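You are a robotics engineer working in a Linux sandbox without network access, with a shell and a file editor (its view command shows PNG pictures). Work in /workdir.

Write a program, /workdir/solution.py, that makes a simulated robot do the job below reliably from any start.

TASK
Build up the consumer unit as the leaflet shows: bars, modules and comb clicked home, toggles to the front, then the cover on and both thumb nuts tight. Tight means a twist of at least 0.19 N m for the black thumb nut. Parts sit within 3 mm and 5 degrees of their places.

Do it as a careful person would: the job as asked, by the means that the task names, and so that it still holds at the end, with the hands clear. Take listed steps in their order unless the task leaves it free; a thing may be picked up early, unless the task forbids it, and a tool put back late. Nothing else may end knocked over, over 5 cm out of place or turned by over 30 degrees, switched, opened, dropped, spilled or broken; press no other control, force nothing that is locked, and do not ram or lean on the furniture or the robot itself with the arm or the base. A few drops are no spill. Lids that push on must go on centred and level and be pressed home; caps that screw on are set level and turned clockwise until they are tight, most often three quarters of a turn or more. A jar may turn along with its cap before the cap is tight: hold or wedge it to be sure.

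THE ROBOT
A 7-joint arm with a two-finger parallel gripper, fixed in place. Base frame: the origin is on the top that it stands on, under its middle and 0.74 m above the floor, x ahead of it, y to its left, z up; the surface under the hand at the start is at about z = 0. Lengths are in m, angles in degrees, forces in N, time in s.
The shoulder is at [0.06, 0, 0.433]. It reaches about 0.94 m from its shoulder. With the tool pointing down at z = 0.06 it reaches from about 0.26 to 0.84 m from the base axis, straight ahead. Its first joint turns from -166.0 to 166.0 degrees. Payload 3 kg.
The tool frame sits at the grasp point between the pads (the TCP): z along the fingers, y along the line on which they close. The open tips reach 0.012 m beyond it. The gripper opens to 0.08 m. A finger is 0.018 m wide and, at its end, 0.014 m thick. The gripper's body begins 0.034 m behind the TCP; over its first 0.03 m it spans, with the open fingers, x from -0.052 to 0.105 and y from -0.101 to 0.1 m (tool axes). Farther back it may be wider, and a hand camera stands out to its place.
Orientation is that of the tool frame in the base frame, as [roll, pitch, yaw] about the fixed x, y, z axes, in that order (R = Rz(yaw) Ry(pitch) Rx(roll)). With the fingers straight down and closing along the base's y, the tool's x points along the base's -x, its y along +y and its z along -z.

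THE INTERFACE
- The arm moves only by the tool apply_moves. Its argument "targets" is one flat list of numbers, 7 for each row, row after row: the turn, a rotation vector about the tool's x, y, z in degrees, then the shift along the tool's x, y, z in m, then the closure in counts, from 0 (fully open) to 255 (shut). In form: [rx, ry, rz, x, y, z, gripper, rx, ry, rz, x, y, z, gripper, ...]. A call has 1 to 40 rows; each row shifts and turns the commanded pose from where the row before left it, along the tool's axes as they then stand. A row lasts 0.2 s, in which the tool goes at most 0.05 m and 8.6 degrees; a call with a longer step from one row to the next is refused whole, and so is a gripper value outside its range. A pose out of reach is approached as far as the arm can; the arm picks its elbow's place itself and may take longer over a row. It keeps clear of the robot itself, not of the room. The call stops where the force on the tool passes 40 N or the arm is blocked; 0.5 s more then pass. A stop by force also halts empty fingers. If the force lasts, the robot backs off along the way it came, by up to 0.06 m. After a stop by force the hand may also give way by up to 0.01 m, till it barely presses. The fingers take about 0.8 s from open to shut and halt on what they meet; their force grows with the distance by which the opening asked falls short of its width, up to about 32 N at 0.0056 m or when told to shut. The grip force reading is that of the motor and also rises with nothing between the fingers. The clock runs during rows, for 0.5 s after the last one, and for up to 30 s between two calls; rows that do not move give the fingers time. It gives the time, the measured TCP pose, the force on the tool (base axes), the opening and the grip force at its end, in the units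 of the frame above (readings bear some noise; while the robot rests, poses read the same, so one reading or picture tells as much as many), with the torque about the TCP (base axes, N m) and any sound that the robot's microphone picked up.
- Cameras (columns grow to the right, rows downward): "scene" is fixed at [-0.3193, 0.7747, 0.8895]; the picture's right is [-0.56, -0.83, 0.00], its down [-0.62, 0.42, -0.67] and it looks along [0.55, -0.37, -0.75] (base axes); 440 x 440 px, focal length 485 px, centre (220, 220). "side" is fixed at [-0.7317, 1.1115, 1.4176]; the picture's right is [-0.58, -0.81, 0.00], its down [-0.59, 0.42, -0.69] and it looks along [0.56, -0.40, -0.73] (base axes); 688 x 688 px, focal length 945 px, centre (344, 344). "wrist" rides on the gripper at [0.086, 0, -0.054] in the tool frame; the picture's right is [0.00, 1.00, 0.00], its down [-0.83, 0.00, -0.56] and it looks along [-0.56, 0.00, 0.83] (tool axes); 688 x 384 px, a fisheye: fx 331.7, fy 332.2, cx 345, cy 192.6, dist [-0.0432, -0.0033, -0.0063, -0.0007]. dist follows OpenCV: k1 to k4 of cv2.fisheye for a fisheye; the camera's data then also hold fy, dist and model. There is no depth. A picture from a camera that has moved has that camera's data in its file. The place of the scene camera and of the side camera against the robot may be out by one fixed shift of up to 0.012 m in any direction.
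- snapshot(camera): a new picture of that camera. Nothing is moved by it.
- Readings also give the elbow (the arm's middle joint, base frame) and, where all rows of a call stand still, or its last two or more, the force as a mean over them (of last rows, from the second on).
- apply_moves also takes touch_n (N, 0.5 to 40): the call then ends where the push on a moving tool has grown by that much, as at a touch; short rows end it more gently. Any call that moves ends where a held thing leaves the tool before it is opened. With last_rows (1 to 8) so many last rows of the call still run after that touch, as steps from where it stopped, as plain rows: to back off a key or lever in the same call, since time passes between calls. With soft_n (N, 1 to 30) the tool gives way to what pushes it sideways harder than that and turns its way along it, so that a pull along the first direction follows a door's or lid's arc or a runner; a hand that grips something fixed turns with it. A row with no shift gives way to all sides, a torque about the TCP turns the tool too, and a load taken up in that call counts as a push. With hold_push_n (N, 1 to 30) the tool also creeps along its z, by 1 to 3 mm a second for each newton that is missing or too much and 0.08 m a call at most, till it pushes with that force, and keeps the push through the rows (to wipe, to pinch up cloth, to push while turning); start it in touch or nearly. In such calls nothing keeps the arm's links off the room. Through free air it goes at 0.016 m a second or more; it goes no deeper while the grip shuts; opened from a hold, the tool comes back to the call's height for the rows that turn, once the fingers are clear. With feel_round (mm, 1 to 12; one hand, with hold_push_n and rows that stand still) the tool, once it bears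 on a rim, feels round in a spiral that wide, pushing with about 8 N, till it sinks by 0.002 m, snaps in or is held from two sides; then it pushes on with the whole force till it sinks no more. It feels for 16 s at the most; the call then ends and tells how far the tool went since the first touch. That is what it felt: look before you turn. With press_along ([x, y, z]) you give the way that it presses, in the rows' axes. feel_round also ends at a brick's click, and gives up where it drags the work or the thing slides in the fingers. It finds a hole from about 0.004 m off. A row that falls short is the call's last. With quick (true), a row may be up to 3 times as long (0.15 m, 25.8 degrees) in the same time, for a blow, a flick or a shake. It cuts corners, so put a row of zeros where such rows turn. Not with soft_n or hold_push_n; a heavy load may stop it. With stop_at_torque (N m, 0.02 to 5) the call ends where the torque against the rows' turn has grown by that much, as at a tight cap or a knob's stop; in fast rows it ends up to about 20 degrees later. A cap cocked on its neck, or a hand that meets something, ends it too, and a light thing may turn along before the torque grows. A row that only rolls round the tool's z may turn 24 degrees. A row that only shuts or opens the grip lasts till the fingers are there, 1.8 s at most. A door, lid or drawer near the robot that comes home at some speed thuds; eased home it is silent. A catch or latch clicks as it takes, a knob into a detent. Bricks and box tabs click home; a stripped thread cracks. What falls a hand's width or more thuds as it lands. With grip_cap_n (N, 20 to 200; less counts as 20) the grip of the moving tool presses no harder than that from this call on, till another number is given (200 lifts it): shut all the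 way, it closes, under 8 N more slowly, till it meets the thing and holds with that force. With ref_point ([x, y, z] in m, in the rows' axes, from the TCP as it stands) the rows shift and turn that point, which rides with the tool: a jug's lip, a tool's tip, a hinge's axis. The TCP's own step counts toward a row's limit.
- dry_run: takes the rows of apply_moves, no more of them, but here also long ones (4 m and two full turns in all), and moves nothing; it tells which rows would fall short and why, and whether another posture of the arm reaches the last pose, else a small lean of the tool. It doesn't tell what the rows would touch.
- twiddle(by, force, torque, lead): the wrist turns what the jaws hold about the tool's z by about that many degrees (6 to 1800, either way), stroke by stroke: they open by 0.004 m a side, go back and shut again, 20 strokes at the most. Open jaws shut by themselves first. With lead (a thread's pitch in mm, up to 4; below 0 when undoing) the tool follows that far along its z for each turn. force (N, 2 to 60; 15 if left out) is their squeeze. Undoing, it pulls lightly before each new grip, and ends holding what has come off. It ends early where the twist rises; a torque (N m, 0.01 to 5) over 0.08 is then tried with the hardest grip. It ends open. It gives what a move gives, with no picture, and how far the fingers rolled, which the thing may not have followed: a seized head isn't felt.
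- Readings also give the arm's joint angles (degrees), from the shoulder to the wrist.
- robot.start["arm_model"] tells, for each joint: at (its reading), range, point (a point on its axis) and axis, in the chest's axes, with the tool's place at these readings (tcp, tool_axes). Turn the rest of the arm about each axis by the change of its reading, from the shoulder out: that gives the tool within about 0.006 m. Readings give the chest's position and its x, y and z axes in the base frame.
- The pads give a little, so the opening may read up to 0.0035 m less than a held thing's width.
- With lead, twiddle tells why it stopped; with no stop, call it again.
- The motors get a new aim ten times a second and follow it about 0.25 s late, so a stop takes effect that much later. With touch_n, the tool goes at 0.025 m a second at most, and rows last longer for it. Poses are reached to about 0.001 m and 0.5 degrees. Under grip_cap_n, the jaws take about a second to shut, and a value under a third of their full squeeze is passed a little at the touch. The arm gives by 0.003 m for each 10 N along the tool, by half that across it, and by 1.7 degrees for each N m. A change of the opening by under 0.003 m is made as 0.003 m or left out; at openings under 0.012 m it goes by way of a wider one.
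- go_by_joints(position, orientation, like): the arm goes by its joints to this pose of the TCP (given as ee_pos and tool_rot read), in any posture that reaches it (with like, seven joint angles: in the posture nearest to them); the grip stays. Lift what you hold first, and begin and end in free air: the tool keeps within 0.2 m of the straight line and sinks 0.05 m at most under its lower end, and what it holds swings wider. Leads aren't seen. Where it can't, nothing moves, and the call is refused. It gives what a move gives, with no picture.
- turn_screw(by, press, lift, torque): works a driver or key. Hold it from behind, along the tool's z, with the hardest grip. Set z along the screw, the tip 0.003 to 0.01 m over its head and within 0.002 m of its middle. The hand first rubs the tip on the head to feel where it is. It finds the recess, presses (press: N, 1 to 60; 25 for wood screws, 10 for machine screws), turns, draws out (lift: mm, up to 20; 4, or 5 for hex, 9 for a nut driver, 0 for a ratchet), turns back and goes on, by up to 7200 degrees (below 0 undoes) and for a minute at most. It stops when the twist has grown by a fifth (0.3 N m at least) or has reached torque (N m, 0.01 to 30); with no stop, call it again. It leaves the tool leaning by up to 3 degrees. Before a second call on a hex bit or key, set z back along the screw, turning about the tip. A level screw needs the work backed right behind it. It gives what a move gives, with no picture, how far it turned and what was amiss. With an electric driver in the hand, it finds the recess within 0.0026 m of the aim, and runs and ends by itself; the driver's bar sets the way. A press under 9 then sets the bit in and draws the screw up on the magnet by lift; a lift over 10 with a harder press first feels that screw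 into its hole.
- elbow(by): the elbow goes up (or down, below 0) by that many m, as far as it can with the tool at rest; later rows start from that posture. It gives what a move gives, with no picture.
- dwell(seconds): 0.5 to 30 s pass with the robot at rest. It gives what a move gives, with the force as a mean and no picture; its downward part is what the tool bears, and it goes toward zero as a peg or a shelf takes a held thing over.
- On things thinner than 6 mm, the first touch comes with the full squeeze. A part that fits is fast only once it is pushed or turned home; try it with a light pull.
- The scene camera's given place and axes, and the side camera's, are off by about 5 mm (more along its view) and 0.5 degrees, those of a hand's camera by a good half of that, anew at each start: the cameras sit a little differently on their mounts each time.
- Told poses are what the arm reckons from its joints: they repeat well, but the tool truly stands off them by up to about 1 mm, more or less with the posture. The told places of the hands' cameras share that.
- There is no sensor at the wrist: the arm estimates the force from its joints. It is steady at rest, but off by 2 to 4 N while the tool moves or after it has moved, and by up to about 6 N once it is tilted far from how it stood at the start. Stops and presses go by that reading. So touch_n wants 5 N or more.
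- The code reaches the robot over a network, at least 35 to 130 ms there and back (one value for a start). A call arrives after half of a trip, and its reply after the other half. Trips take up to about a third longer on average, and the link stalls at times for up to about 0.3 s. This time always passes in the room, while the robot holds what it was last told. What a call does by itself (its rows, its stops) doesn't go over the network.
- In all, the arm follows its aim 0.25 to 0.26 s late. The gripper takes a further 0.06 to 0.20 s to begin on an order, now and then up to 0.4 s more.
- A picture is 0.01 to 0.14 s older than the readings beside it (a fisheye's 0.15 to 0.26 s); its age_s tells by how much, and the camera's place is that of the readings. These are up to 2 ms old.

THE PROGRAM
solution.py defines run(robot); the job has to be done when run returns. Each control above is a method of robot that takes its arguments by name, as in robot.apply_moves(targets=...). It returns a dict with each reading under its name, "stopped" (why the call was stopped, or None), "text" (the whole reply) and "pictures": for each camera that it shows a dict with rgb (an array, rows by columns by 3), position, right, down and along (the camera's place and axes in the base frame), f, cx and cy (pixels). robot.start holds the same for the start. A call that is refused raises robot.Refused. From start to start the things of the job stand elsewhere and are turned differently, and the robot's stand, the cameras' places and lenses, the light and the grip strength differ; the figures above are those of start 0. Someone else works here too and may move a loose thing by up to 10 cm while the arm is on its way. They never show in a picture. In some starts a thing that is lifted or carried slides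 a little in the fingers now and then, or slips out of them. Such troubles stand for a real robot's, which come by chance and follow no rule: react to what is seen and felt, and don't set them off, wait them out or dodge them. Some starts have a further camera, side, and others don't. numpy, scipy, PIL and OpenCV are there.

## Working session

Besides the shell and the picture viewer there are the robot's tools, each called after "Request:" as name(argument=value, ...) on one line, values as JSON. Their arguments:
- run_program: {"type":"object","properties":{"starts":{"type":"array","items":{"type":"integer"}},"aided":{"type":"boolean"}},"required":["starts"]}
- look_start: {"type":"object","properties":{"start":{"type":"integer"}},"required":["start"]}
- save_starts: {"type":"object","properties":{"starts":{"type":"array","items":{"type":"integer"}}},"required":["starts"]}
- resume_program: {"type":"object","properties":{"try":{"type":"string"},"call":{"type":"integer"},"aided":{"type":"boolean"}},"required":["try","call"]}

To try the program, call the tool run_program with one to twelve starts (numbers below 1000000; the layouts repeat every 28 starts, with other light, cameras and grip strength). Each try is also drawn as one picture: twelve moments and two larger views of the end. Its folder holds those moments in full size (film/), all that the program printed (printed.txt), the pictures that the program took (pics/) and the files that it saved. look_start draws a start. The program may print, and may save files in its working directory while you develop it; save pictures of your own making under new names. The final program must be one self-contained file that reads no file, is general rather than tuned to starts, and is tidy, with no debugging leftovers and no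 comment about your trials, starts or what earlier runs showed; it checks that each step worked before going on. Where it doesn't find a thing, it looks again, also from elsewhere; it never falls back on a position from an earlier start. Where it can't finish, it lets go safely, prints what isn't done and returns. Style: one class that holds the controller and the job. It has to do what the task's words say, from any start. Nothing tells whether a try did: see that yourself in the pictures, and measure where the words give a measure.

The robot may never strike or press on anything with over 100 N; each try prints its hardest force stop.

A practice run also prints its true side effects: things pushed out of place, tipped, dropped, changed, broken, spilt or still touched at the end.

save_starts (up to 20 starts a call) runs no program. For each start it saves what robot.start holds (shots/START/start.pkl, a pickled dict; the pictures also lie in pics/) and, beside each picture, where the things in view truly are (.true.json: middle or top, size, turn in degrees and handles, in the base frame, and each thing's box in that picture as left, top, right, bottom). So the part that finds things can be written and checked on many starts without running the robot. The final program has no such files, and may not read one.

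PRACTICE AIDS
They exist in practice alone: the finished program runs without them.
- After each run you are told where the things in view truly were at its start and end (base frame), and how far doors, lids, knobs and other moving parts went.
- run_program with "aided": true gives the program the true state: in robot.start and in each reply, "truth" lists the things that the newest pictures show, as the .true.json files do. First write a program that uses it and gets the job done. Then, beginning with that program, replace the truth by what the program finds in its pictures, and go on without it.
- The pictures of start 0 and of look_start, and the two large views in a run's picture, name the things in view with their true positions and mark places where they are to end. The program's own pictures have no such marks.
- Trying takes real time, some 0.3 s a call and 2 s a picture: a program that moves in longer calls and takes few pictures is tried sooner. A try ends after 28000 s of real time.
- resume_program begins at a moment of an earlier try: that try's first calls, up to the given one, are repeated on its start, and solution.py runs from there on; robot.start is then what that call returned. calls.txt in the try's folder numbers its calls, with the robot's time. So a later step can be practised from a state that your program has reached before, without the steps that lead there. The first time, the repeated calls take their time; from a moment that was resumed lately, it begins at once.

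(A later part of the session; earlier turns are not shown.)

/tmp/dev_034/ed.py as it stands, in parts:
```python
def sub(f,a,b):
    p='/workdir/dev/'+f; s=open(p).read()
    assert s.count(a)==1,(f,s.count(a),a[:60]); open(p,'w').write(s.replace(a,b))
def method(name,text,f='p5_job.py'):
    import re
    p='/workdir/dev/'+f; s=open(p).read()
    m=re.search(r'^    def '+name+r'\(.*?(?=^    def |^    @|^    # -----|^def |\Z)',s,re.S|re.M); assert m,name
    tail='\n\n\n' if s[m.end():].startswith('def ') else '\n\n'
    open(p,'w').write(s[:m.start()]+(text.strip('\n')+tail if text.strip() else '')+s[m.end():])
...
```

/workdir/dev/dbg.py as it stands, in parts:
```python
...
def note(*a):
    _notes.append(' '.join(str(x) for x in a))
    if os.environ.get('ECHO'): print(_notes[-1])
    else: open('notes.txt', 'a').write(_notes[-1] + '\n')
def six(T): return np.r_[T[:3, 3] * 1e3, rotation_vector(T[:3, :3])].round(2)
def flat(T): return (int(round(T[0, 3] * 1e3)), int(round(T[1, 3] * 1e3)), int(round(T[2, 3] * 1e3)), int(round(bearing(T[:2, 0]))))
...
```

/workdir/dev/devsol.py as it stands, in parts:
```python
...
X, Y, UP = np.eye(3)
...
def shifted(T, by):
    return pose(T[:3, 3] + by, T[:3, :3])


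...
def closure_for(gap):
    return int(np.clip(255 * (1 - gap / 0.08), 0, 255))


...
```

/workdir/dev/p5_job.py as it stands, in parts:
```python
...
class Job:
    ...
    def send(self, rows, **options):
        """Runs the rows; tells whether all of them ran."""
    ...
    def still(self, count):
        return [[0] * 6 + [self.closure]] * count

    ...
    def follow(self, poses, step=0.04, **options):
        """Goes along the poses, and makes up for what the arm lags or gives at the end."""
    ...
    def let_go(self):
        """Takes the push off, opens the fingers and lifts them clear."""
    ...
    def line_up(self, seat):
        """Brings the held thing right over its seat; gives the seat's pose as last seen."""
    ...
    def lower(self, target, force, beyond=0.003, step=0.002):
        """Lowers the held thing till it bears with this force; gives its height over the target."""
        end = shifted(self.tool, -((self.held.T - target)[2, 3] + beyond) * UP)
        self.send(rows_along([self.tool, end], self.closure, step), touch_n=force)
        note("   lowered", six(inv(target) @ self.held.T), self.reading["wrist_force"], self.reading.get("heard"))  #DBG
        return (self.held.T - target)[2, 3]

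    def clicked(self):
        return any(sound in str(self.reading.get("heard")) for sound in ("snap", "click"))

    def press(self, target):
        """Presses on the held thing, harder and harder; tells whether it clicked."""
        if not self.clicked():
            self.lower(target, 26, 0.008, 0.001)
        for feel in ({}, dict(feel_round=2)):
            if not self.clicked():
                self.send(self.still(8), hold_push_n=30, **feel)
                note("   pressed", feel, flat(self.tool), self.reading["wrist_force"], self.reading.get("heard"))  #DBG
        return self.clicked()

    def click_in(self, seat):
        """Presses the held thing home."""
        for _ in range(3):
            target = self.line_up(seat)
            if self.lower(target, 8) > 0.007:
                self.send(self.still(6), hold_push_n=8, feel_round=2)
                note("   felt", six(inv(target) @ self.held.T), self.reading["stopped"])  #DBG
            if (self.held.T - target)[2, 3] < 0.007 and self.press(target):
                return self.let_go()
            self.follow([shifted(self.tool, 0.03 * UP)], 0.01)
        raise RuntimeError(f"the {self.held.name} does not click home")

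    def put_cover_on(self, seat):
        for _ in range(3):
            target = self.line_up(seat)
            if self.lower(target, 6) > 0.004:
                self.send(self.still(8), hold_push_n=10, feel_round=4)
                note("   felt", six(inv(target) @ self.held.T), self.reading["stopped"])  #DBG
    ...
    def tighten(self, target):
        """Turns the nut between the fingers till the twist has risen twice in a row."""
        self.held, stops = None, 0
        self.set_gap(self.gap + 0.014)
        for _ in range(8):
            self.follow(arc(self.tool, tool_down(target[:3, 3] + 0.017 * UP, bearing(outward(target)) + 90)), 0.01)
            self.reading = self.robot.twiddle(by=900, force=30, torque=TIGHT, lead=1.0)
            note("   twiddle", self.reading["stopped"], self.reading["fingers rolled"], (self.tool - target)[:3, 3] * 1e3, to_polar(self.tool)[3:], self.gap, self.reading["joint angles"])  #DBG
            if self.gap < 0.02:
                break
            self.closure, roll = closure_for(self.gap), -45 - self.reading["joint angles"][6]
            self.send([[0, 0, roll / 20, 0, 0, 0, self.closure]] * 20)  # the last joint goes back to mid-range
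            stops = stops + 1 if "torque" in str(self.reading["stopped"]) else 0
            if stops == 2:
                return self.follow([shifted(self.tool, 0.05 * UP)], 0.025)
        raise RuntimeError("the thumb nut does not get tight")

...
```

```bash
cd /workdir && cat dev/ed.py dev/build.py; cat dev/p4_kinds.py
```

```text
def sub(f,a,b):
    p='/workdir/dev/'+f; s=open(p).read()
    assert s.count(a)==1,(f,s.count(a),a[:60]); open(p,'w').write(s.replace(a,b))
def method(name,text,f='p5_job.py'):
    import re
    p='/workdir/dev/'+f; s=open(p).read()
    m=re.search(r'^    def '+name+r'\(.*?(?=^    def |^    @|^    # -----|^def |\Z)',s,re.S|re.M); assert m,name
    tail='\n\n\n' if s[m.end():].startswith('def ') else '\n\n'
    open(p,'w').write(s[:m.start()]+(text.strip('\n')+tail if text.strip() else '')+s[m.end():])
def func(f,name,text):
    import re
    p='/workdir/dev/'+f; s=open(p).read()
    m=re.search(r'^def '+name+r'\(.*?(?=^[A-Za-z#@]|\Z)',s[:],re.S|re.M)
    m=re.search(r'^def '+name+r'\(.*?\n(?=^[A-Za-z#@]|\Z)',s,re.S|re.M); assert m,name
    open(p,'w').write(s[:m.start()]+(text.strip('\n')+'\n\n\n' if text.strip() else '')+s[m.end():])
import sys,re
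D='/workdir/dev/'
parts=[open(D+f).read().strip('\n') for f in ('p1_geo.py','p2_vis.py','p2b_find.py','p3_path.py','p4_kinds.py','p5_job.py')]
src='\n\n\n'.join(parts)+'\n'
dev=src+open(D+'dbg.py').read()
open(D+'devsol.py','w').write(dev)
seed=([a for a in sys.argv if a.isdigit()]+['0'])[0]
dev=dev.replace("MODE = ''",f"MODE = '{' '.join(sys.argv[1:])}'; SEED = {seed}")
if 'final' in sys.argv: dev=''.join(l for l in src.splitlines(True) if '#DBG' not in l)
open('/workdir/solution.py','w').write(dev)
compile(dev,'s','exec'); print(len(dev.splitlines()),'lines')
# ---------------------------------------------------------------- the parts and the leaflet's steps

def hold(point, axis, width, seats=-1, cost=0.0, spare=0.002):
    """Tool poses in a part's frame, with the pads on a point (mm) and the tool leaning round the axis.

    Up to a lean of seats degrees, the part can be fitted with that grip.  The pads still hold it with
    their lower edge as much as spare above the point."""
    grips = []
    for side, lean in product((1, -1), range(-180, 180, 5)):
        y, z = side * axis, turn(lean, axis) @ (Y if axis[2] else -UP)
        grips.append(Record(T=pose(np.divide(point, 1000) - 0.005 * z, np.c_[np.cross(y, z), y, z]),
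                            width=width / 1000, seats=abs(lean) <= seats, cost=cost, spare=spare))
    return grips


def make_kind(shape, key, holds=(), ups=((0, UP),), turns=(0,), heading=180, hover=0.012, play=0.0005):
    """A kind of thing.

    key: the paint by which it is spotted.  ups: how it can rest, each with the number of regrips
    that stand it up.  turns: the turns that leave it looking the same.  heading: the hand's best
    heading in the unit.  hover: the height at which it is lined up.  play: how closely.
    """
    return Record(shape=shape, key=PAINT[key], grips=sum(holds, []), turns=turns, heading=heading,
                  hover=hover, play=play, round=len(turns) > 2,
                  rests=[Record(rank=rank, T=resting_pose(shape, up), exits=None) for rank, up in ups])


def grips_at(kind, T):
    """The grips on a thing at T, as (grip, tool pose, rise); the pads may sit higher than their point."""
    for grip in kind.grips:
        tool = T @ grip.T
        if can_grip(tool):
            least = max(0, 0.002 - lowest(hand_shape(0.04), tool))
            for rise in np.arange(least, np.abs(tool[2, :3]) @ [0.009, 0, 0.007] + grip.spare, 0.004):
                yield grip, shifted(tool, rise * UP), rise


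def fits_round(kind, tool, gap):
    """Whether the hand, at a pose in a thing's frame, stays clear of that thing."""
    return clearance(hand_shape(round(gap, 3)), tool, [(kind.shape, np.eye(4))], 0.002) > 0.0018


def rests_for(kind, tool, width, clear=0.001):
    """How a gripped thing can be put down with the hand so clear of the table: (rest, pose, tilt), the best first.

    A round thing may be let go a little tilted."""
    hand = hand_shape(round(width + 0.012, 3))
    spin = pose(axes=turn(kind.round * (90 - bearing(tool[:3, 1]))))
    for rest in kind.rests:
        level = rest.T @ spin
        for tilt in (0, 8, -8, 16, -16) if kind.round else (0,):
            T = pose(axes=turn(tilt, (level @ tool)[:3, 1])) @ level if tilt else level
            if can_grip(T @ tool) and lowest(hand, T @ tool) - lowest(kind.shape, T) > clear:
                yield rest, shifted(T, -lowest(kind.shape, T) * UP), abs(tilt)
                break


def exits(kind, rest):
    """The grips, as (tool pose, width), that fit an upright thing or turn a fallen one toward upright."""
    if rest.exits is None:
        found = {}
        for grip, T, _ in grips_at(kind, rest.T):
            tool = inv(rest.T) @ T
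            after = (other.rank for other, _, _ in rests_for(kind, tool, grip.width))
            if (next(after, 9) < rest.rank if rest.rank else grip.seats) and fits_round(kind, tool, grip.width + 0.016):
                found.setdefault(id(grip), (T, grip.width))
        rest.exits = list(found.values())
    return rest.exits


def module_kind(paint, half=8.6):
    holds = [hold((0, 0, 55), Y, 44.4, seats=0), hold((0, 0, 59), Y, 44.4, cost=0.3, spare=0),
             hold((0, 0, 55), X, 2 * half, cost=0.5)]
    holds += [hold((0, y, 25), X, 2 * half, cost=1.0) for y in (-28, 0, 28)]
    holds += [hold((0, 7, 35.2), UP, 60.3, cost=0.5), hold((0, 32, 22.8), UP, 45.5, cost=0.5),
              hold((0, -32, 10.6), UP, 21.2, cost=1.0)]
    ups = [(0, UP), (1, X), (1, -X), (1, -Y), (2, (0, 0.92, -0.39)), (2, (0, -0.73, -0.69)),
           (2, -UP if paint == "grey" else (0, -0.27, -0.96))]
    return make_kind(module_shape(paint, half), paint, holds, ups, hover=0.015, play=0.0007)


def bar_kind(paint):
    holds = [hold((0, 0, 11), Y, 13.6, seats=0)]
    holds += [hold((x, 0, 13.5), Y, 13.6, cost=0.5, spare=-0.001) for x in (-32, 32)]
    holds += [hold((x, 0, 12.8), UP, 25.7, cost=0.5, spare=-0.001) for x in (-32, 0, 32)]
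    holds += [hold((x, 0, 27), Y, 7.8, cost=1.5, spare=-0.006) for x in (-30, 0, 30)]
    return make_kind(bar_shape(paint), paint, holds, ups=[(0, UP), (1, X), (1, -X), (2, Y), (2, -Y)],
                     turns=(0, 180), hover=0.011)


ASKEW = Record(rank=3, T=None)
KINDS = {
    "unit": make_kind(unit_shape(), "label"),
    "cover": make_kind(cover_shape(), "white", [hold((0, y, 54), Y, 10.5, seats=30) for y in (-55, 55)],
                       turns=(0, 180), hover=0.032),
    "leaflet": make_kind(make_shape([box("white", 210, (0, 3), (0, 303))], 6.0), "white",
                         ups=[(0, (0, -0.5, 0.866))]),
    "main isolator": module_kind("red", 18.6),
    "blue breaker": module_kind("blue"),
    "yellow breaker": module_kind("yellow"),
    "green breaker": module_kind("green"),
    "trip module": module_kind("black", 18.6),
    "blank module": module_kind("grey"),
    "neutral bar": bar_kind("blue"),
    "earth bar": bar_kind("green"),
    "comb": make_kind(comb_shape(), "orange",
                      [hold((0, 0, 35), X, 29.6, seats=0), hold((0, 0, 39), X, 29.6, cost=0.7, spare=-0.002),
                       hold((0, 0, 32), Y, 11.8, cost=0.3), hold((0, 0, 20), UP, 40, cost=0.5),
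                       hold((-50, 0, 11), UP, 22, cost=0.7), hold((50, 0, 11), UP, 22, cost=0.7)],
                      ups=[(0, UP), (1, Y), (1, (0, -0.74, 0.67)), (2, (0, -0.82, -0.57))],
                      heading=90, hover=0.011),
    "thumb nut": make_kind(nut_shape(), "black",
                           [hold((0, 0, 9), turn(a) @ X, 25, seats=0) for a in range(0, 180, 15)]
                           + [hold((0, 0, 8), UP, 16, cost=1.0, spare=0)],
                           ups=[(0, UP), (1, X), (1, -X), (2, -UP)], turns=range(0, 360, 15), hover=0.02),
}

# Each part with its place in the unit (mm): x to the right, y to the back.
STEPS = [("neutral bar", (-60, 60, 30.5)), ("earth bar", (60, 60, 30.5)),
         ("main isolator", (-90, 0, 25)), ("trip module", (-50, 0, 25)),
         ("blue breaker", (-20, 0, 25)), ("blue breaker", (0, 0, 25)), ("yellow breaker", (20, 0, 25)),
         ("green breaker", (40, 0, 25)), ("yellow breaker", (60, 0, 25)), ("green breaker", (80, 0, 25)),
         ("blank module", (100, 0, 25)), ("comb", (20, -54, 30.5)), ("cover", (0, 0, 30.5)),
         ("thumb nut", (-150, 0, 74.8)), ("thumb nut", (150, 0, 74.8))]


def place_of(step):
    return pose(np.divide(step[1], 1000))


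TABLE = np.array([[-0.15, -0.8], [1.0, 0.95]])
SURVEY = [(a, -90) for a in (100, 70, 40, 10, -20, -50)] + [(a, 90) for a in (-95, -65, -35, -5, 25, 55)]
ROUND_THE_UNIT = [(-0.1, -0.03, 90), (0.1, -0.03, 90), (0.05, 0, 180), (-0.12, 0, 180), (0, 0, 260)]
LABEL = np.array(list(product(np.linspace(-0.05, 0.05, 21), (-0.095, -0.09, -0.086), [0.012])))
DRAG_LEANS = [(0, 0), (0, 15), (0, -15), (12, 0), (-12, 0), (0, 30), (0, -30)]
TRAVEL_HEIGHT = 0.11
SURE = 0.15
TIGHT = 0.3
ATTEMPTS = 12
```

```bash
cd /workdir && cat > /tmp/e.py <<'EOF'
exec(open('dev/ed.py').read())
method('press','''
    def press(self, target):
        """Presses on the held thing, harder and harder; tells whether it clicked."""
        if not self.clicked():
            self.lower(target, 26, 0.008, 0.001)
        if not self.clicked():
            self.send(self.still(8), hold_push_n=30)
            note("   pressed", flat(self.tool), self.reading["wrist_force"], self.reading.get("heard"))  #DBG
        return self.clicked()
''')
method('click_in','''
    def click_in(self, seat):
        """Presses the held thing home."""
        for _ in range(3):
            target = self.line_up(seat)
            if self.lower(target, 8) > 0.007:
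                self.send(self.still(6), hold_push_n=8, feel_round=2)
                note("   felt", six(inv(target) @ self.held.T), self.reading["stopped"])  #DBG
            if (self.held.T - target)[2, 3] < 0.007:
                if not self.press(target):
                    self.send(self.still(8), hold_push_n=30, feel_round=2)
                    note("   pressed round", flat(self.tool), self.reading["wrist_force"], self.reading.get("heard"))  #DBG
                if self.clicked():
                    return self.let_go()
            self.follow([shifted(self.tool, 0.03 * UP)], 0.01)
        raise RuntimeError(f"the {self.held.name} does not click home")
''')
sub('p5_job.py','''            self.closure, roll = closure_for(self.gap), -45 - self.reading["joint angles"][6]
            self.send([[0, 0, roll / 20, 0, 0, 0, self.closure]] * 20)  # the last joint goes back to mid-range
            stops = stops + 1 if "torque" in str(self.reading["stopped"]) else 0
''','''            stops = stops + 1 if "torque" in str(self.reading["stopped"]) else 0
            self.closure, roll = closure_for(self.gap), -45 - self.reading["joint angles"][6]
            self.send([[0, 0, roll / 20, 0, 0, 0, self.closure]] * 20)  # the last joint goes back to mid-range
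''')
EOF
python3 /tmp/e.py && python3 dev/build.py && grep -n "twiddle" runs/035_start6*/notes.txt | head -20; cat dev/dbg.py | head -120
```

```text
1886 lines
runs/035_start62/notes.txt:348:   twiddle None 900.0 [-2.16 -0.83 14.69] [-90.62  -0.49   0.61] 0.04 [67.4, 37.1, -7.8, 125.0, 12.9, 19.2, 81.7]
runs/035_start62/notes.txt:349:   twiddle None 900.0 [-2.86 -0.43 14.89] [-90.71   0.4   -0.4 ] 0.0397 [65.8, 36.9, -6.3, 125.7, 13.8, 17.7, 80.5]
runs/035_start62/notes.txt:350:   twiddle the twist at the wrist rose to the torque asked for 234.0 [-2.76 -0.33 16.29] [20.1   0.03  0.22] 0.0383 [43.2, 37.5, 12.0, 124.8, -21.9, 19.8, -4.5]
runs/035_start62/notes.txt:351:   twiddle the twist at the wrist rose to the torque asked for 0.0 [-0.56 -1.73 16.69] [89.18  0.1   0.1 ] 0.0383 [28.9, 40.7, 24.3, 123.2, -40.5, 24.2, -61.1]
runs/035_start62/notes.txt:393:   twiddle None 900.0 [-2.41  0.55 14.88] [-91.25   0.41   0.59] 0.0383 [28.3, 24.9, 11.9, 159.9, 49.6, -5.9, 51.5]
runs/035_start62/notes.txt:394:   twiddle None 900.0 [-2.11 -0.15 14.08] [-91.42  -0.79   0.52] 0.0383 [31.8, 25.2, 9.6, 159.4, 52.2, -5.9, 50.6]
runs/035_start62/notes.txt:395:   twiddle the twist at the wrist rose to the torque asked for 203.0 [-2.21  0.35 15.98] [-82.6    0.1    0.01] 0.0381 [27.0, 24.7, 12.4, 161.0, 44.9, -7.2, 46.8]
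runs/035_start62/notes.txt:396:   twiddle the twist at the wrist rose to the torque asked for 1.0 [-1.81 -1.35 16.18] [89.5  0.2 -0. ] 0.0386 [31.1, 24.3, -10.3, 162.3, -35.1, -7.6, -62.0]
runs/035_start63/notes.txt:367:   twiddle None 900.0 [ 0.69 -0.68 12.39] [-89.9  -1.   -0.1] 0.041 [68.3, 35.8, -8.5, 129.2, 14.8, 15.8, 79.8]
runs/035_start63/notes.txt:368:   twiddle None 900.0 [ 0.29 -0.48 15.39] [-90.85   0.9   -0.31] 0.0394 [64.4, 35.1, -5.3, 129.5, 14.5, 15.7, 79.7]
runs/035_start63/notes.txt:369:   twiddle the twist at the wrist rose to the torque asked for 234.0 [ 0.19 -0.08 16.19] [16.92 -0.   -0.  ] 0.0394 [42.4, 35.8, 11.6, 128.8, -23.2, 17.4, -0.2]
runs/035_start63/notes.txt:370:   twiddle the twist at the wrist rose to the torque asked for 2.0 [ 0.79 -0.48 17.39] [87.8 -0.1  0.1] 0.0382 [27.8, 38.9, 24.1, 126.9, -42.6, 22.3, -57.6]
runs/035_start63/notes.txt:392:   twiddle None 900.0 [ 0.28 -0.01 12.29] [-90.77  -0.21  -0.4 ] 0.041 [16.6, 26.5, 20.5, 164.4, 43.8, -13.5, 55.3]
runs/035_start63/notes.txt:393:   twiddle None 900.0 [-1.82 -0.21 14.89] [-91.62  -0.31  -0.19] 0.0402 [17.2, 25.8, 20.5, 164.6, 45.4, -12.8, 55.1]
runs/035_start63/notes.txt:394:   twiddle the twist at the wrist rose to the torque asked for 203.0 [-2.12  0.29 16.69] [-67.94   0.15   0.17] 0.0394 [19.5, 24.1, 16.0, 166.2, 34.0, -11.3, 40.8]
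runs/035_start63/notes.txt:395:   twiddle the twist at the wrist rose to the torque asked for 2.0 [-1.62 -0.51 16.69] [73.85  0.15  0.16] 0.0394 [33.0, 23.6, -11.6, 167.1, -25.4, -11.1, -54.1]
runs/035_start64/notes.txt:361:   twiddle None 900.0 [-0.84 -0.37 13.64] [-91.13   0.49  -0.51] 0.04 [25.8, 36.6, -13.8, 128.3, 30.0, 17.5, 69.1]
runs/035_start64/notes.txt:362:   twiddle None 900.0 [-0.84  0.43 13.24] [-90.61   0.4    0.2 ] 0.0392 [25.8, 36.7, -14.0, 128.0, 28.8, 18.4, 69.6]
runs/035_start64/notes.txt:363:   twiddle the twist at the wrist rose to the torque asked for 234.0 [-0.74  0.43 16.84] [31.19 -0.34  0.38] 0.0394 [1.3, 34.8, 5.2, 129.2, -11.7, 16.7, -22.5]
runs/035_start64/notes.txt:364:   twiddle the twist at the wrist rose to the torque asked for 22.0 [-1.14 -0.07 16.94] [63.74  0.09 -0.04] 0.0392 [-6.5, 35.6, 11.2, 129.0, -22.1, 17.1, -47.8]


# ---- development harness
import resource, pickle, time, traceback, os
np.set_printoptions(precision=2, suppress=True, linewidth=170)
_notes = []
def note(*a):
    _notes.append(' '.join(str(x) for x in a))
    if os.environ.get('ECHO'): print(_notes[-1])
    else: open('notes.txt', 'a').write(_notes[-1] + '\n')
def six(T): return np.r_[T[:3, 3] * 1e3, rotation_vector(T[:3, :3])].round(2)
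def flat(T): return (int(round(T[0, 3] * 1e3)), int(round(T[1, 3] * 1e3)), int(round(T[2, 3] * 1e3)), int(round(bearing(T[:2, 0]))))
_states = []
def checkpoint(job):
    _states.append(dict(call=len(job.robot.log), mount=job.mount, wood=job.wood, closure=job.closure, spots=job.spots,
        known=[t.known for t in job.things],
        things=[(t.name, None if t.T is None else t.T.copy(), [r is t.rest for r in t.kind.rests + [ASKEW]].index(True)) for t in job.things]))
    note('   call', len(job.robot.log), 'cpu', round(time.process_time()))
class Proxy:
    def __init__(s, robot): s._r = robot; s.start = robot.start; s.Refused = robot.Refused; s.log = []
    def __getattr__(s, name):
        def f(**k):
            try: r = getattr(s._r, name)(**k)
            except s.Refused as e:
                s.log.append((name, k, e.args)); note('REFUSED', name, e); raise
            s.log.append((name, k, {**r, 'pictures': {c: {a: b for a, b in p.items() if a != 'rgb'} for c, p in (r.get('pictures') or {}).items()}}))
            if name == 'snapshot': note('   [pic', sum(n == 'snapshot' for n, _, _ in s.log) - 1, ']')
            elif r.get('heard'): note('   heard', r['heard'])
            return r
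        return f
def run(robot):
    p = Proxy(robot)
    try: Job(p).run()
    except Exception:
        note(traceback.format_exc()); print(traceback.format_exc()[-600:])
    finally:
        if not os.environ.get('ECHO'):
            open('notes.txt', 'w').write('\n'.join(_notes) + '\n')
            pickle.dump(dict(start=robot.start, log=p.log, states=_states), open('rec.pkl', 'wb'))
            print('time', p.log[-1][2].get('time_s') if isinstance(p.log[-1][2], dict) else None, 'calls', len(p.log), 'cpu', round(time.process_time()), 'MB', resource.getrusage(0).ru_maxrss // 1000)
MODE = ''
if 'survey' in MODE:
    def _fit(self, step):
        checkpoint(self); raise RuntimeError('survey only')
    Job.fit = _fit
if 'chaos' in MODE:
    _take = Job.take
    def _chaos_take(self, thing, goal):
        plan = _take(self, thing, goal)
        if not hasattr(self, 'rng'): self.rng = np.random.default_rng(int(self.wood.sum() * 1000) + SEED)
        rng = self.rng
        if rng.random() < (0.75 if not hasattr(thing, 'dropped') else 0.1):
            thing.dropped = True
            way = []
            if rng.random() < 0.6:
                end = self.unit.T @ shifted(plan.seat, 0.08 * UP) if plan.seat is not None else shifted(plan.stage.T, 0.03 * UP)
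                way = sum(self.route(end @ inv(thing.in_hand)), [])
                way = way[:int(len(way) * rng.random() * (0.35 if rng.random() < 0.7 else 0.9))]
            T = (way[-1] if way else self.tool) @ pose(axes=turn(rng.uniform(-20, 20) * (thing.name != 'cover'), Y) @ turn(rng.uniform(-8, 8), X))
            way.append(T)
            rows = rows_along([self.tool] + way, 255)
            c = closure_for(self.gap + 0.008)
            rows += [[0, 0, 0, *rng.uniform(-0.01, 0.01, 2), 0, c]] * 4 + [[0] * 6 + [c]] * 3 + [[0] * 6 + [255]] * 5
            note('CHAOS', thing.name, flat(T))
            self.closure = 255
            self.send(rows)
        return plan
    Job.take = _chaos_take
    ATTEMPTS = 6
    _fit0 = Job.fit
    def _fit_skip(self, step):
        if self.reading['time_s'] > 3500: raise RuntimeError('chaos time is up')
        _fit0(self, step)
    Job.fit = _fit_skip
    print = lambda *a, _p=print: None if 'no longer in the hand' in str(a[0]) else _p(*a)
if 'hiccup' in MODE:
    _install, _press, _tighten = Job.install, Job.press, Job.tighten
    def _h_install(self, seat):
        thing = self.held
        if not hasattr(self, 'rng'): self.rng = np.random.default_rng(int(self.wood.sum() * 1000) + SEED)
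        first = not hasattr(thing, 'hic'); thing.hic = first and self.rng.random() < 0.55
        _install(self, seat)
        if first: raise RuntimeError('HICCUP after')
    def _early(f):
        def g(self, target):
            if self.held and getattr(self.held, 'hic', False):
                self.held.hic = False; self.let_go(); raise RuntimeError('HICCUP before')
            return f(self, target)
        return g
    Job.install, Job.press, Job.tighten = _h_install, _early(_press), _early(_tighten)
    ATTEMPTS = 5
    print = lambda *a, _p=print: None if 'HICCUP' in str(a[0]) else _p(*a)
```

Request:
run_program(starts=[66,69,70,72,74])

```text
start 66: the program ran to its end; ended at 1798 s after 762 calls; force stops 1, the hardest at 57 N; side effects: none; picture: runs/037_start66/film.png
truly, at the start (base frame, m): consumer unit middle [0.458, 0.091, 0.045], turned -135.0 degrees; white front cover middle [0.262, -0.244, 0.031], turned -31.0 degrees; main isolator middle [0.673, 0.225, 0.037], turned -116.0 degrees; trip module middle [0.721, 0.294, 0.037], turned -137.0 degrees; blue breaker middle [0.537, 0.345, 0.037], turned -119.0 degrees; blue breaker middle [0.662, 0.436, 0.037], turned -139.0 degrees; yellow breaker middle [0.588, 0.376, 0.037], turned -131.0 degrees; green breaker middle [0.516, 0.458, 0.037], turned -105.0 degrees; yellow breaker middle [0.615, 0.538, 0.037], turned -160.0 degrees; green breaker middle [0.774, 0.312, 0.037], turned -133.0 degrees; blank module middle [0.749, 0.434, 0.033], turned -111.0 degrees; blue neutral bar middle [0.39, 0.346, 0.013], turned -125.0 degrees; green earth bar middle [0.401, 0.28, 0.013], turned -131.0 degrees; orange busbar comb middle [0.216, 0.133, 0.02], turned -139.0 degrees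; black thumb nut middle [0.181, 0.03, 0.008], turned -132.0 degrees; black thumb nut middle [0.264, -0.025, 0.008], turned -137.0 degrees
truly, at the end (base frame, m): consumer unit middle [0.456, 0.091, 0.045], turned -135.0 degrees; white front cover middle [0.456, 0.091, 0.062], turned 45.0 degrees; main isolator middle [0.52, 0.155, 0.062], turned -135.0 degrees; trip module middle [0.492, 0.126, 0.062], turned -135.0 degrees; blue breaker middle [0.471, 0.105, 0.062], turned -135.0 degrees; blue breaker middle [0.456, 0.091, 0.062], turned -135.0 degrees; yellow breaker middle [0.442, 0.077, 0.062], turned -135.0 degrees; green breaker middle [0.428, 0.063, 0.062], turned -135.0 degrees; yellow breaker middle [0.414, 0.048, 0.062], turned -135.0 degrees; green breaker middle [0.399, 0.034, 0.062], turned -135.0 degrees; blank module middle [0.385, 0.02, 0.058], turned -135.0 degrees; blue neutral bar middle [0.541, 0.09, 0.043], turned -135.0 degrees; green earth bar middle [0.455, 0.006, 0.043], turned -136.0 degrees; orange busbar comb middle [0.409, 0.11, 0.05], turned -135.0 degrees; black thumb nut middle [0.563, 0.196, 0.083], turned -114.0 degrees; black thumb nut middle [0.349, -0.014, 0.083], turned 171.0 degrees
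Setback: the fingers closed to 0 mm on the earth bar.
Setback: the main isolator is no longer in the hand.
Setback: the main isolator is no longer in the hand.
Setback: the green breaker is no longer in the hand.
Setback: the green breaker is no longer in the hand.
The consumer unit is built up.
time 1798.0 calls 762 cpu 307 MB 366

start 69: the program ran to its end; ended at 1940 s after 738 calls; force stops 0; side effects: none; picture: runs/037_start69/film.png
truly, at the start (base frame, m): consumer unit middle [0.34, 0.304, 0.045], turned -87.0 degrees; white front cover middle [0.359, -0.083, 0.031], turned 13.0 degrees; main isolator middle [0.376, 0.531, 0.037], turned -92.0 degrees; trip module middle [0.4, 0.599, 0.037], turned -92.0 degrees; blue breaker middle [0.215, 0.535, 0.037], turned -93.0 degrees; blue breaker middle [0.237, 0.671, 0.037], turned -94.0 degrees; yellow breaker middle [0.109, 0.529, 0.037], turned -114.0 degrees; green breaker middle [0.211, 0.607, 0.037], turned -94.0 degrees; yellow breaker middle [0.203, 0.734, 0.037], turned -119.0 degrees; green breaker middle [0.385, 0.665, 0.037], turned -97.0 degrees; blank module middle [0.366, 0.714, 0.033], turned -78.0 degrees; blue neutral bar middle [0.178, 0.424, 0.013], turned -52.0 degrees; green earth bar middle [0.145, 0.288, 0.013], turned -98.0 degrees; orange busbar comb middle [0.195, 0.162, 0.02], turned -91.0 degrees; black thumb nut middle [0.284, 0.078, 0.008], turned -97.0 degrees; black thumb nut middle [0.351, 0.079, 0.008], turned -54.0 degrees
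truly, at the end (base frame, m): consumer unit middle [0.339, 0.303, 0.045], turned -87.0 degrees; white front cover middle [0.339, 0.303, 0.062], turned 93.0 degrees; main isolator middle [0.334, 0.393, 0.062], turned -87.0 degrees; trip module middle [0.336, 0.353, 0.062], turned -87.0 degrees; blue breaker middle [0.338, 0.323, 0.062], turned -87.0 degrees; blue breaker middle [0.339, 0.303, 0.062], turned -87.0 degrees; yellow breaker middle [0.34, 0.283, 0.062], turned -87.0 degrees; green breaker middle [0.341, 0.263, 0.062], turned -87.0 degrees; yellow breaker middle [0.342, 0.243, 0.062], turned -87.0 degrees; green breaker middle [0.343, 0.223, 0.062], turned -87.0 degrees; blank module middle [0.344, 0.203, 0.058], turned -87.0 degrees; blue neutral bar middle [0.396, 0.366, 0.043], turned -87.0 degrees; green earth bar middle [0.401, 0.246, 0.043], turned 93.0 degrees; orange busbar comb middle [0.293, 0.281, 0.05], turned -87.0 degrees; black thumb nut middle [0.346, 0.153, 0.083], turned -138.0 degrees; black thumb nut middle [0.332, 0.453, 0.083], turned -85.0 degrees
Setback: the hand cannot get at the blank module.
Setback: the hand cannot get at the blank module.
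Setback: the hand cannot get at the blank module.
Setback: the hand cannot get at the blank module.
Setback: the hand cannot get at the blank module.
Setback: the hand cannot get at the blank module.
Setback: the hand cannot get at the blank module.
Setback: the hand cannot get at the blank module.
Setback: the hand cannot get at the blank module.
Setback: the fingers closed to 0 mm on the blank module.
Setback: the fingers closed to 0 mm on the blank module.
Setback: the comb is no longer in the hand.
Setback: the comb is no longer in the hand.
The consumer unit is built up.
time 1940.1 calls 738 cpu 499 MB 456

start 70: the program ran to its end; ended at 1103 s after 470 calls; force stops 0; side effects: none; picture: runs/037_start70/film.png
truly, at the start (base frame, m): consumer unit middle [0.453, -0.041, 0.045], turned -135.0 degrees; white front cover middle [0.258, -0.364, 0.031], turned -39.0 degrees; main isolator middle [0.667, 0.1, 0.037], turned -127.0 degrees; trip module middle [0.68, 0.179, 0.037], turned -131.0 degrees; blue breaker middle [0.569, 0.161, 0.037], turned -139.0 degrees; blue breaker middle [0.531, 0.343, 0.037], turned -122.0 degrees; yellow breaker middle [0.488, 0.261, 0.037], turned -121.0 degrees; green breaker middle [0.629, 0.298, 0.037], turned -157.0 degrees; yellow breaker middle [0.676, 0.349, 0.037], turned -149.0 degrees; green breaker middle [0.757, 0.207, 0.037], turned -137.0 degrees; blank module middle [0.751, 0.282, 0.033], turned -129.0 degrees; blue neutral bar middle [0.375, 0.209, 0.013], turned -126.0 degrees; green earth bar middle [0.437, 0.169, 0.013], turned -154.0 degrees; orange busbar comb middle [0.249, -0.008, 0.02], turned -148.0 degrees; black thumb nut middle [0.232, -0.129, 0.008], turned -132.0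 degrees; black thumb nut middle [0.337, -0.25, 0.008], turned -99.0 degrees
truly, at the end (base frame, m): consumer unit middle [0.453, -0.041, 0.045], turned -135.0 degrees; white front cover middle [0.453, -0.042, 0.062], turned 45.0 degrees; main isolator middle [0.517, 0.023, 0.062], turned -135.0 degrees; trip module middle [0.488, -0.005, 0.062], turned -135.0 degrees; blue breaker middle [0.467, -0.027, 0.062], turned -135.0 degrees; blue breaker middle [0.453, -0.041, 0.062], turned -135.0 degrees; yellow breaker middle [0.439, -0.055, 0.062], turned -135.0 degrees; green breaker middle [0.425, -0.069, 0.062], turned -135.0 degrees; yellow breaker middle [0.41, -0.084, 0.062], turned -135.0 degrees; green breaker middle [0.396, -0.098, 0.062], turned -135.0 degrees; blank module middle [0.382, -0.112, 0.058], turned -135.0 degrees; blue neutral bar middle [0.537, -0.041, 0.043], turned -135.0 degrees; green earth bar middle [0.452, -0.126, 0.043], turned -135.0 degrees; orange busbar comb middle [0.406, -0.022, 0.05], turned -135.0 degrees; black thumb nut middle [0.346, -0.147, 0.083], turned -171.0 degrees; black thumb nut middle [0.559, 0.065, 0.083], turned -103.0 degrees
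The consumer unit is built up.
time 1103.2 calls 470 cpu 96 MB 338

start 72: the program ran to its end; ended at 1310 s after 560 calls; force stops 0; side effects: none; picture: runs/037_start72/film.png
truly, at the start (base frame, m): consumer unit middle [0.339, 0.29, 0.045], turned -85.0 degrees; white front cover middle [0.342, -0.059, 0.031], turned 4.0 degrees; main isolator middle [0.413, 0.539, 0.037], turned -74.0 degrees; trip module middle [0.39, 0.617, 0.037], turned -92.0 degrees; blue breaker middle [0.291, 0.529, 0.037], turned -101.0 degrees; blue breaker middle [0.118, 0.603, 0.037], turned -107.0 degrees; yellow breaker middle [0.272, 0.578, 0.037], turned -99.0 degrees; green breaker middle [0.229, 0.666, 0.037], turned -83.0 degrees; yellow breaker middle [0.174, 0.727, 0.037], turned -84.0 degrees; green breaker middle [0.372, 0.667, 0.037], turned -98.0 degrees; blank module middle [0.389, 0.751, 0.033], turned -112.0 degrees; blue neutral bar middle [0.15, 0.34, 0.013], turned -87.0 degrees; green earth bar middle [0.184, 0.325, 0.013], turned -92.0 degrees; orange busbar comb middle [0.178, 0.184, 0.02], turned -97.0 degrees; black thumb nut middle [0.254, 0.067, 0.008], turned -103.0 degrees; black thumb nut middle [0.384, 0.065, 0.008], turned -86.0 degrees
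truly, at the end (base frame, m): consumer unit middle [0.339, 0.29, 0.045], turned -85.0 degrees; white front cover middle [0.34, 0.29, 0.062], turned 95.0 degrees; main isolator middle [0.331, 0.38, 0.062], turned -85.0 degrees; trip module middle [0.334, 0.34, 0.062], turned -85.0 degrees; blue breaker middle [0.338, 0.31, 0.062], turned -85.0 degrees; blue breaker middle [0.339, 0.29, 0.062], turned -85.0 degrees; yellow breaker middle [0.341, 0.27, 0.062], turned -85.0 degrees; green breaker middle [0.343, 0.25, 0.062], turned -85.0 degrees; yellow breaker middle [0.345, 0.23, 0.062], turned -85.0 degrees; green breaker middle [0.347, 0.21, 0.062], turned -85.0 degrees; blank module middle [0.348, 0.19, 0.058], turned -85.0 degrees; blue neutral bar middle [0.393, 0.355, 0.043], turned -85.0 degrees; green earth bar middle [0.404, 0.235, 0.043], turned -85.0 degrees; black thumb nut middle [0.325, 0.439, 0.083], turned -158.0 degrees; black thumb nut middle [0.352, 0.14, 0.083], turned -105.0 degrees; consumer unit leaflet middle [0.614, 0.349, 0.133], turned -86.0 degrees
Setback: the blue breaker is no longer in the hand.
Setback: the cover is no longer in the hand.
The consumer unit is built up.
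time 1309.5 calls 560 cpu 155 MB 366

start 74: the program ran to its end; ended at 1728 s after 688 calls; force stops 0; side effects: none; picture: runs/037_start74/film.png
truly, at the start (base frame, m): consumer unit middle [0.358, 0.277, 0.045], turned -90.0 degrees; white front cover middle [0.319, -0.108, 0.031], turned 1.0 degrees; main isolator middle [0.376, 0.529, 0.037], turned -99.0 degrees; trip module middle [0.361, 0.606, 0.037], turned -84.0 degrees; blue breaker middle [0.264, 0.51, 0.037], turned -104.0 degrees; blue breaker middle [0.138, 0.622, 0.037], turned -101.0 degrees; yellow breaker middle [0.135, 0.554, 0.037], turned -74.0 degrees; green breaker middle [0.243, 0.612, 0.037], turned -68.0 degrees; yellow breaker middle [0.196, 0.698, 0.037], turned -122.0 degrees; green breaker middle [0.303, 0.668, 0.037], turned -100.0 degrees; blank module middle [0.445, 0.726, 0.033], turned -112.0 degrees; blue neutral bar middle [0.125, 0.33, 0.013], turned -126.0 degrees; green earth bar middle [0.232, 0.417, 0.013], turned -87.0 degrees; orange busbar comb middle [0.213, 0.212, 0.02], turned -91.0 degrees; black thumb nut middle [0.191, 0.062, 0.008], turned -100.0 degrees; black thumb nut middle [0.386, 0.033, 0.008], turned -73.0 degrees
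truly, at the end (base frame, m): consumer unit middle [0.357, 0.276, 0.045], turned -90.0 degrees; white front cover middle [0.358, 0.277, 0.062], turned 90.0 degrees; main isolator middle [0.357, 0.366, 0.062], turned -90.0 degrees; trip module middle [0.357, 0.327, 0.062], turned -90.0 degrees; blue breaker middle [0.358, 0.296, 0.062], turned -90.0 degrees; blue breaker middle [0.358, 0.276, 0.062], turned -90.0 degrees; yellow breaker middle [0.358, 0.256, 0.062], turned -90.0 degrees; green breaker middle [0.358, 0.236, 0.062], turned -90.0 degrees; yellow breaker middle [0.358, 0.216, 0.062], turned -90.0 degrees; green breaker middle [0.358, 0.196, 0.062], turned -90.0 degrees; blank module middle [0.358, 0.176, 0.058], turned -90.0 degrees; blue neutral bar middle [0.417, 0.336, 0.043], turned -90.0 degrees; green earth bar middle [0.417, 0.216, 0.043], turned -90.0 degrees; orange busbar comb middle [0.311, 0.256, 0.05], turned -90.0 degrees; black thumb nut middle [0.357, 0.426, 0.083], turned 178.0 degrees; black thumb nut middle [0.357, 0.126, 0.083], turned -70.0 degrees
Setback: the trip module is no longer in the hand.
Setback: the hand cannot get at the blank module.
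Setback: the blank module is no longer in the hand.
Setback: the blank module is no longer in the hand.
Setback: the blank module is no longer in the hand.
Setback: the comb is no longer in the hand.
The consumer unit is built up.
time 1727.9 calls 688 cpu 344 MB 391
```

```bash
cd /workdir && awk '/== \(.blank module/{f=1} /== \(.comb/{f=0} f' runs/037_start69/notes.txt | grep -v "\[pic" | cut -c1-260 | head -150
```

```text
== ('blank module', (100, 0, 25)) 0 484.7 [42.2, 13.5, -1.3, 161.0, 13.9, 5.5, -64.7]
   call 290 cpu 76
SETBACK the hand cannot get at the blank module
== ('blank module', (100, 0, 25)) 1 484.7 [42.2, 13.5, -1.3, 161.0, 13.9, 5.5, -64.7]
   call 290 cpu 76
  search blank module [(0.48, (637, 828, 69, 20), 153, 3), (0.47, (637, 828, 69, 20), 153, 3), (0.44, (656, 868, 0, 15), 0, 0)]
SETBACK the hand cannot get at the blank module
== ('blank module', (100, 0, 25)) 2 500.8 [45.0, 20.1, 7.1, 110.2, -3.2, 49.9, -87.9]
   call 299 cpu 88
  search blank module [(0.51, (638, 830, 66, -163), 157, 3), (0.49, (637, 829, 68, 20), 154, 3), (0.47, (638, 825, 69, 25), 147, 3)]
SETBACK the hand cannot get at the blank module
== ('blank module', (100, 0, 25)) 3 529.5 [44.8, 20.2, 6.9, 110.1, -3.4, 50.1, -87.5]
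   call 308 cpu 101
  search blank module [(0.48, (637, 828, 69, 20), 154, 3), (0.47, (637, 827, 69, 20), 154, 3), (0.44, (643, 829, 65, 13), 180, 2)]
SETBACK the hand cannot get at the blank module
== ('blank module', (100, 0, 25)) 4 558.7 [44.6, 20.1, 6.8, 110.3, -3.4, 49.6, -87.9]
   call 317 cpu 114
  search blank module [(0.5, (638, 829, 67, 20), 154, 3), (0.48, (630, 862, 66, -179), 151, 3), (0.44, (656, 867, 0, -165), 0, 0)]
SETBACK the hand cannot get at the blank module
== ('blank module', (100, 0, 25)) 5 587.8 [44.6, 20.0, 7.0, 110.3, -3.0, 49.7, -88.0]
   call 326 cpu 127
  search blank module [(0.47, (637, 828, 69, 21), 153, 3), (0.47, (636, 828, 69, 20), 154, 3), (0.46, (343, 203, 25, -88), 0, 3)]
SETBACK the hand cannot get at the blank module
== ('blank module', (100, 0, 25)) 6 616.5 [44.7, 20.3, 6.8, 110.1, -3.1, 49.8, -88.1]
   call 335 cpu 139
  search blank module [(0.47, (637, 828, 69, 21), 153, 3), (0.44, (644, 829, 65, 12), 180, 2), (0.44, (636, 826, 69, 21), 154, 3)]
SETBACK the hand cannot get at the blank module
== ('blank module', (100, 0, 25)) 7 644.9 [44.6, 20.1, 7.1, 110.4, -3.2, 49.7, -87.9]
   call 344 cpu 152
  search blank module [(0.49, (638, 829, 68, 19), 155, 3), (0.47, (637, 828, 69, 20), 154, 3), (0.44, (656, 868, 0, -165), 0, 0)]
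SETBACK the hand cannot get at the blank module
== ('blank module', (100, 0, 25)) 8 673.1 [44.9, 20.2, 6.8, 110.1, -3.3, 50.0, -88.0]
   call 353 cpu 163
  search blank module [(0.45, (636, 826, 69, 20), 154, 3), (0.45, (636, 826, 69, 20), 154, 3), (0.44, (656, 867, 0, -165), 0, 0)]
SETBACK the hand cannot get at the blank module
== ('blank module', (100, 0, 25)) 9 701.0 [45.1, 20.1, 6.5, 110.2, -3.0, 49.9, -87.8]
   call 362 cpu 176
  search blank module [(0.46, (343, 203, 26, -88), 0, 3), (0.45, (644, 829, 65, 13), 180, 2), (0.43, (656, 868, 0, -165), 0, 0)]
  search thumb nut [(0.44, (283, 79, 0, 174), 0, 0)]
  search thumb nut [(0.14, (351, 73, 0, -6), 0, 0), (0.0, (351, 82, 0, -179), 0, 0)]
  plan blank module -0.33 [ 0.35 35.58  0.09 56.81  0.    0.  ] 0.06 seat [ 0.  0. 20.] [ 0.  0. 20.]
  search blank module [(0.46, (343, 203, 28, -88), 0, 3), (0.22, (322, 130, 132, -77), 124, 3), (0.08, (312, 137, 22, -93), 53, 3)]
  plan blank module -1.33 [ 0.35 35.58  0.09 56.81  0.    0.  ] 0.06 seat [ 0.  0. 20.] [ 0.  0. 20.]
SETBACK the fingers closed to 0 mm on the blank module
== ('blank module', (100, 0, 25)) 10 770.1 [35.5, 25.2, 1.9, 159.5, 7.8, -5.0, -63.2]
   call 379 cpu 206
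  search unit [(0.55, (339, 303, 0, -87), 0, 0)]
  search blank module [(0.39, (343, 203, 25, -87), 0, 3), (0.31, (346, 202, 47, -84), 16, 3), (0.3, (525, 348, 23, 170), 17, 3)]
  search thumb nut [(0.6, (283, 78, 0, -77), 0, 0)]
  search thumb nut [(0.58, (350, 79, 0, -156), 0, 0)]
  plan blank module 3.67 [ 0.35 35.61  0.08 56.92  0.    0.  ] 0.06 seat [ 0.  0. 20.] [ 0.  0. 20.]
  search blank module [(0.36, (343, 203, 27, -87), 0, 3), (0.18, (330, 176, 32, 6), 100, 3), (0.09, (310, 137, 20, -156), 92, 3)]
  plan blank module 2.67 [ 0.35 35.61  0.09 56.92  0.    0.  ] 0.06 seat [ 0.  0. 20.] [ 0.  0. 20.]
SETBACK the fingers closed to 0 mm on the blank module
== ('blank module', (100, 0, 25)) 11 854.5 [36.1, 25.3, 2.0, 159.2, 10.1, -4.4, -64.7]
   call 399 cpu 254
  search unit [(0.55, (339, 303, 0, -87), 0, 0)]
  search blank module [(0.33, (356, 188, 42, -85), 3, 3), (0.26, (520, 235, 40, -4), 89, 3), (0.23, (507, 273, 30, -119), 35, 3)]
  search thumb nut [(0.58, (283, 78, 0, -159), 0, 0)]
  search thumb nut [(0.61, (350, 79, 0, -151), 0, 0)]
  plan blank module 0.17 [ 0.35 32.71  0.1  62.75 -1.5  -2.64] 0.06 seat [ 0.  0. 20.] [ 0.  0. 20.]
  search blank module [(0.44, (343, 203, 27, -87), 0, 3), (0.1, (386, 133, 9, 79), 90, 1), (0.09, (283, 171, 38, -176), 55, 3)]
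  search unit [(0.55, (339, 303, 0, -87), 0, 0)]
  search blank module [(0.4, (343, 203, 25, -87), 0, 3), (0.35, (547, 159, 0, 91), 0, 0), (0.32, (532, 169, 16, 62), 14, 3)]
  search thumb nut [(0.58, (283, 78, 0, -140), 0, 0)]
  search thumb nut [(0.59, (350, 79, 0, -156), 0, 0)]
  plan blank module 7.28 [  0.35  35.82   0.09  56.75 -12.54   8.22] 0.06 (90, 360, 0, -87) [ 0.  0. 20.] [ 0.  0. 20.]
  search blank module [(0.25, (300, 158, 76, -11), 119, 3), (0.24, (291, 202, 58, 13), 115, 3), (0.09, (289, 239, 65, 179), 180, 2)]
  search unit [(0.55, (339, 303, 0, -87), 0, 0)]
  search blank module [(0.28, (510, 353, 37, -176), 32, 3), (0.25, (491, 353, 0, 3), 0, 0), (0.25, (490, 363, 0, -176), 0, 0)]
  search blank module [(0.53, (367, 713, 0, -78), 0, 0), (0.48, (366, 713, 0, 102), 0, 0), (0.47, (344, 203, 25, -87), 0, 3)]
  search blank module [(0.57, (367, 713, 0, -78), 0, 0), (0.51, (367, 713, 0, 103), 0, 0), (0.41, (366, 714, -2, -78), 0, 3)]
  plan blank module 0.02 [ 0.78 66.73  0.06 34.79 -0.   -0.  ] 0.06 seat [ 0.  0. 20.] [ 0.  0. 20.]
  search blank module [(0.58, (367, 713, 0, -78), 0, 0), (0.54, (366, 714, 0, -78), 1, 3), (0.54, (366, 714, -1, -78), 1, 3)]
  plan blank module -0.97 [ 0.78 66.75  0.06 34.78  0.   -0.  ] 0.06 seat [ 0.  0. 20.] [ 0.  0. 20.]
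   in hand [-0.05 -0.31 -0.51  0.06  0.8   0.18] 0.91 
   unit [ 0.14 -0.23 -0.   -0.    0.   -0.19] 0.67
   in hand [ 0.29 -0.09  0.23 -0.15 -0.42  0.13] 0.95 
   error [-0.27 -0.    0.22  0.25 -0.12 -0.01] 0.28 unit [-0.25 -0.02 -0.01 -0.26  0.    0.06]
   lowered [ 0.05  0.63  4.12  0.25 -0.12 -0.01] [-1.2, -2.5, 1.6] None
   heard snap
   lowered [ 0.06  0.75 -0.27  0.25 -0.12 -0.01] [-5.8, -5.9, 19.6] snap
   seated [-0.32  0.33  0.05  0.32  0.19 -0.17] 0.89
```

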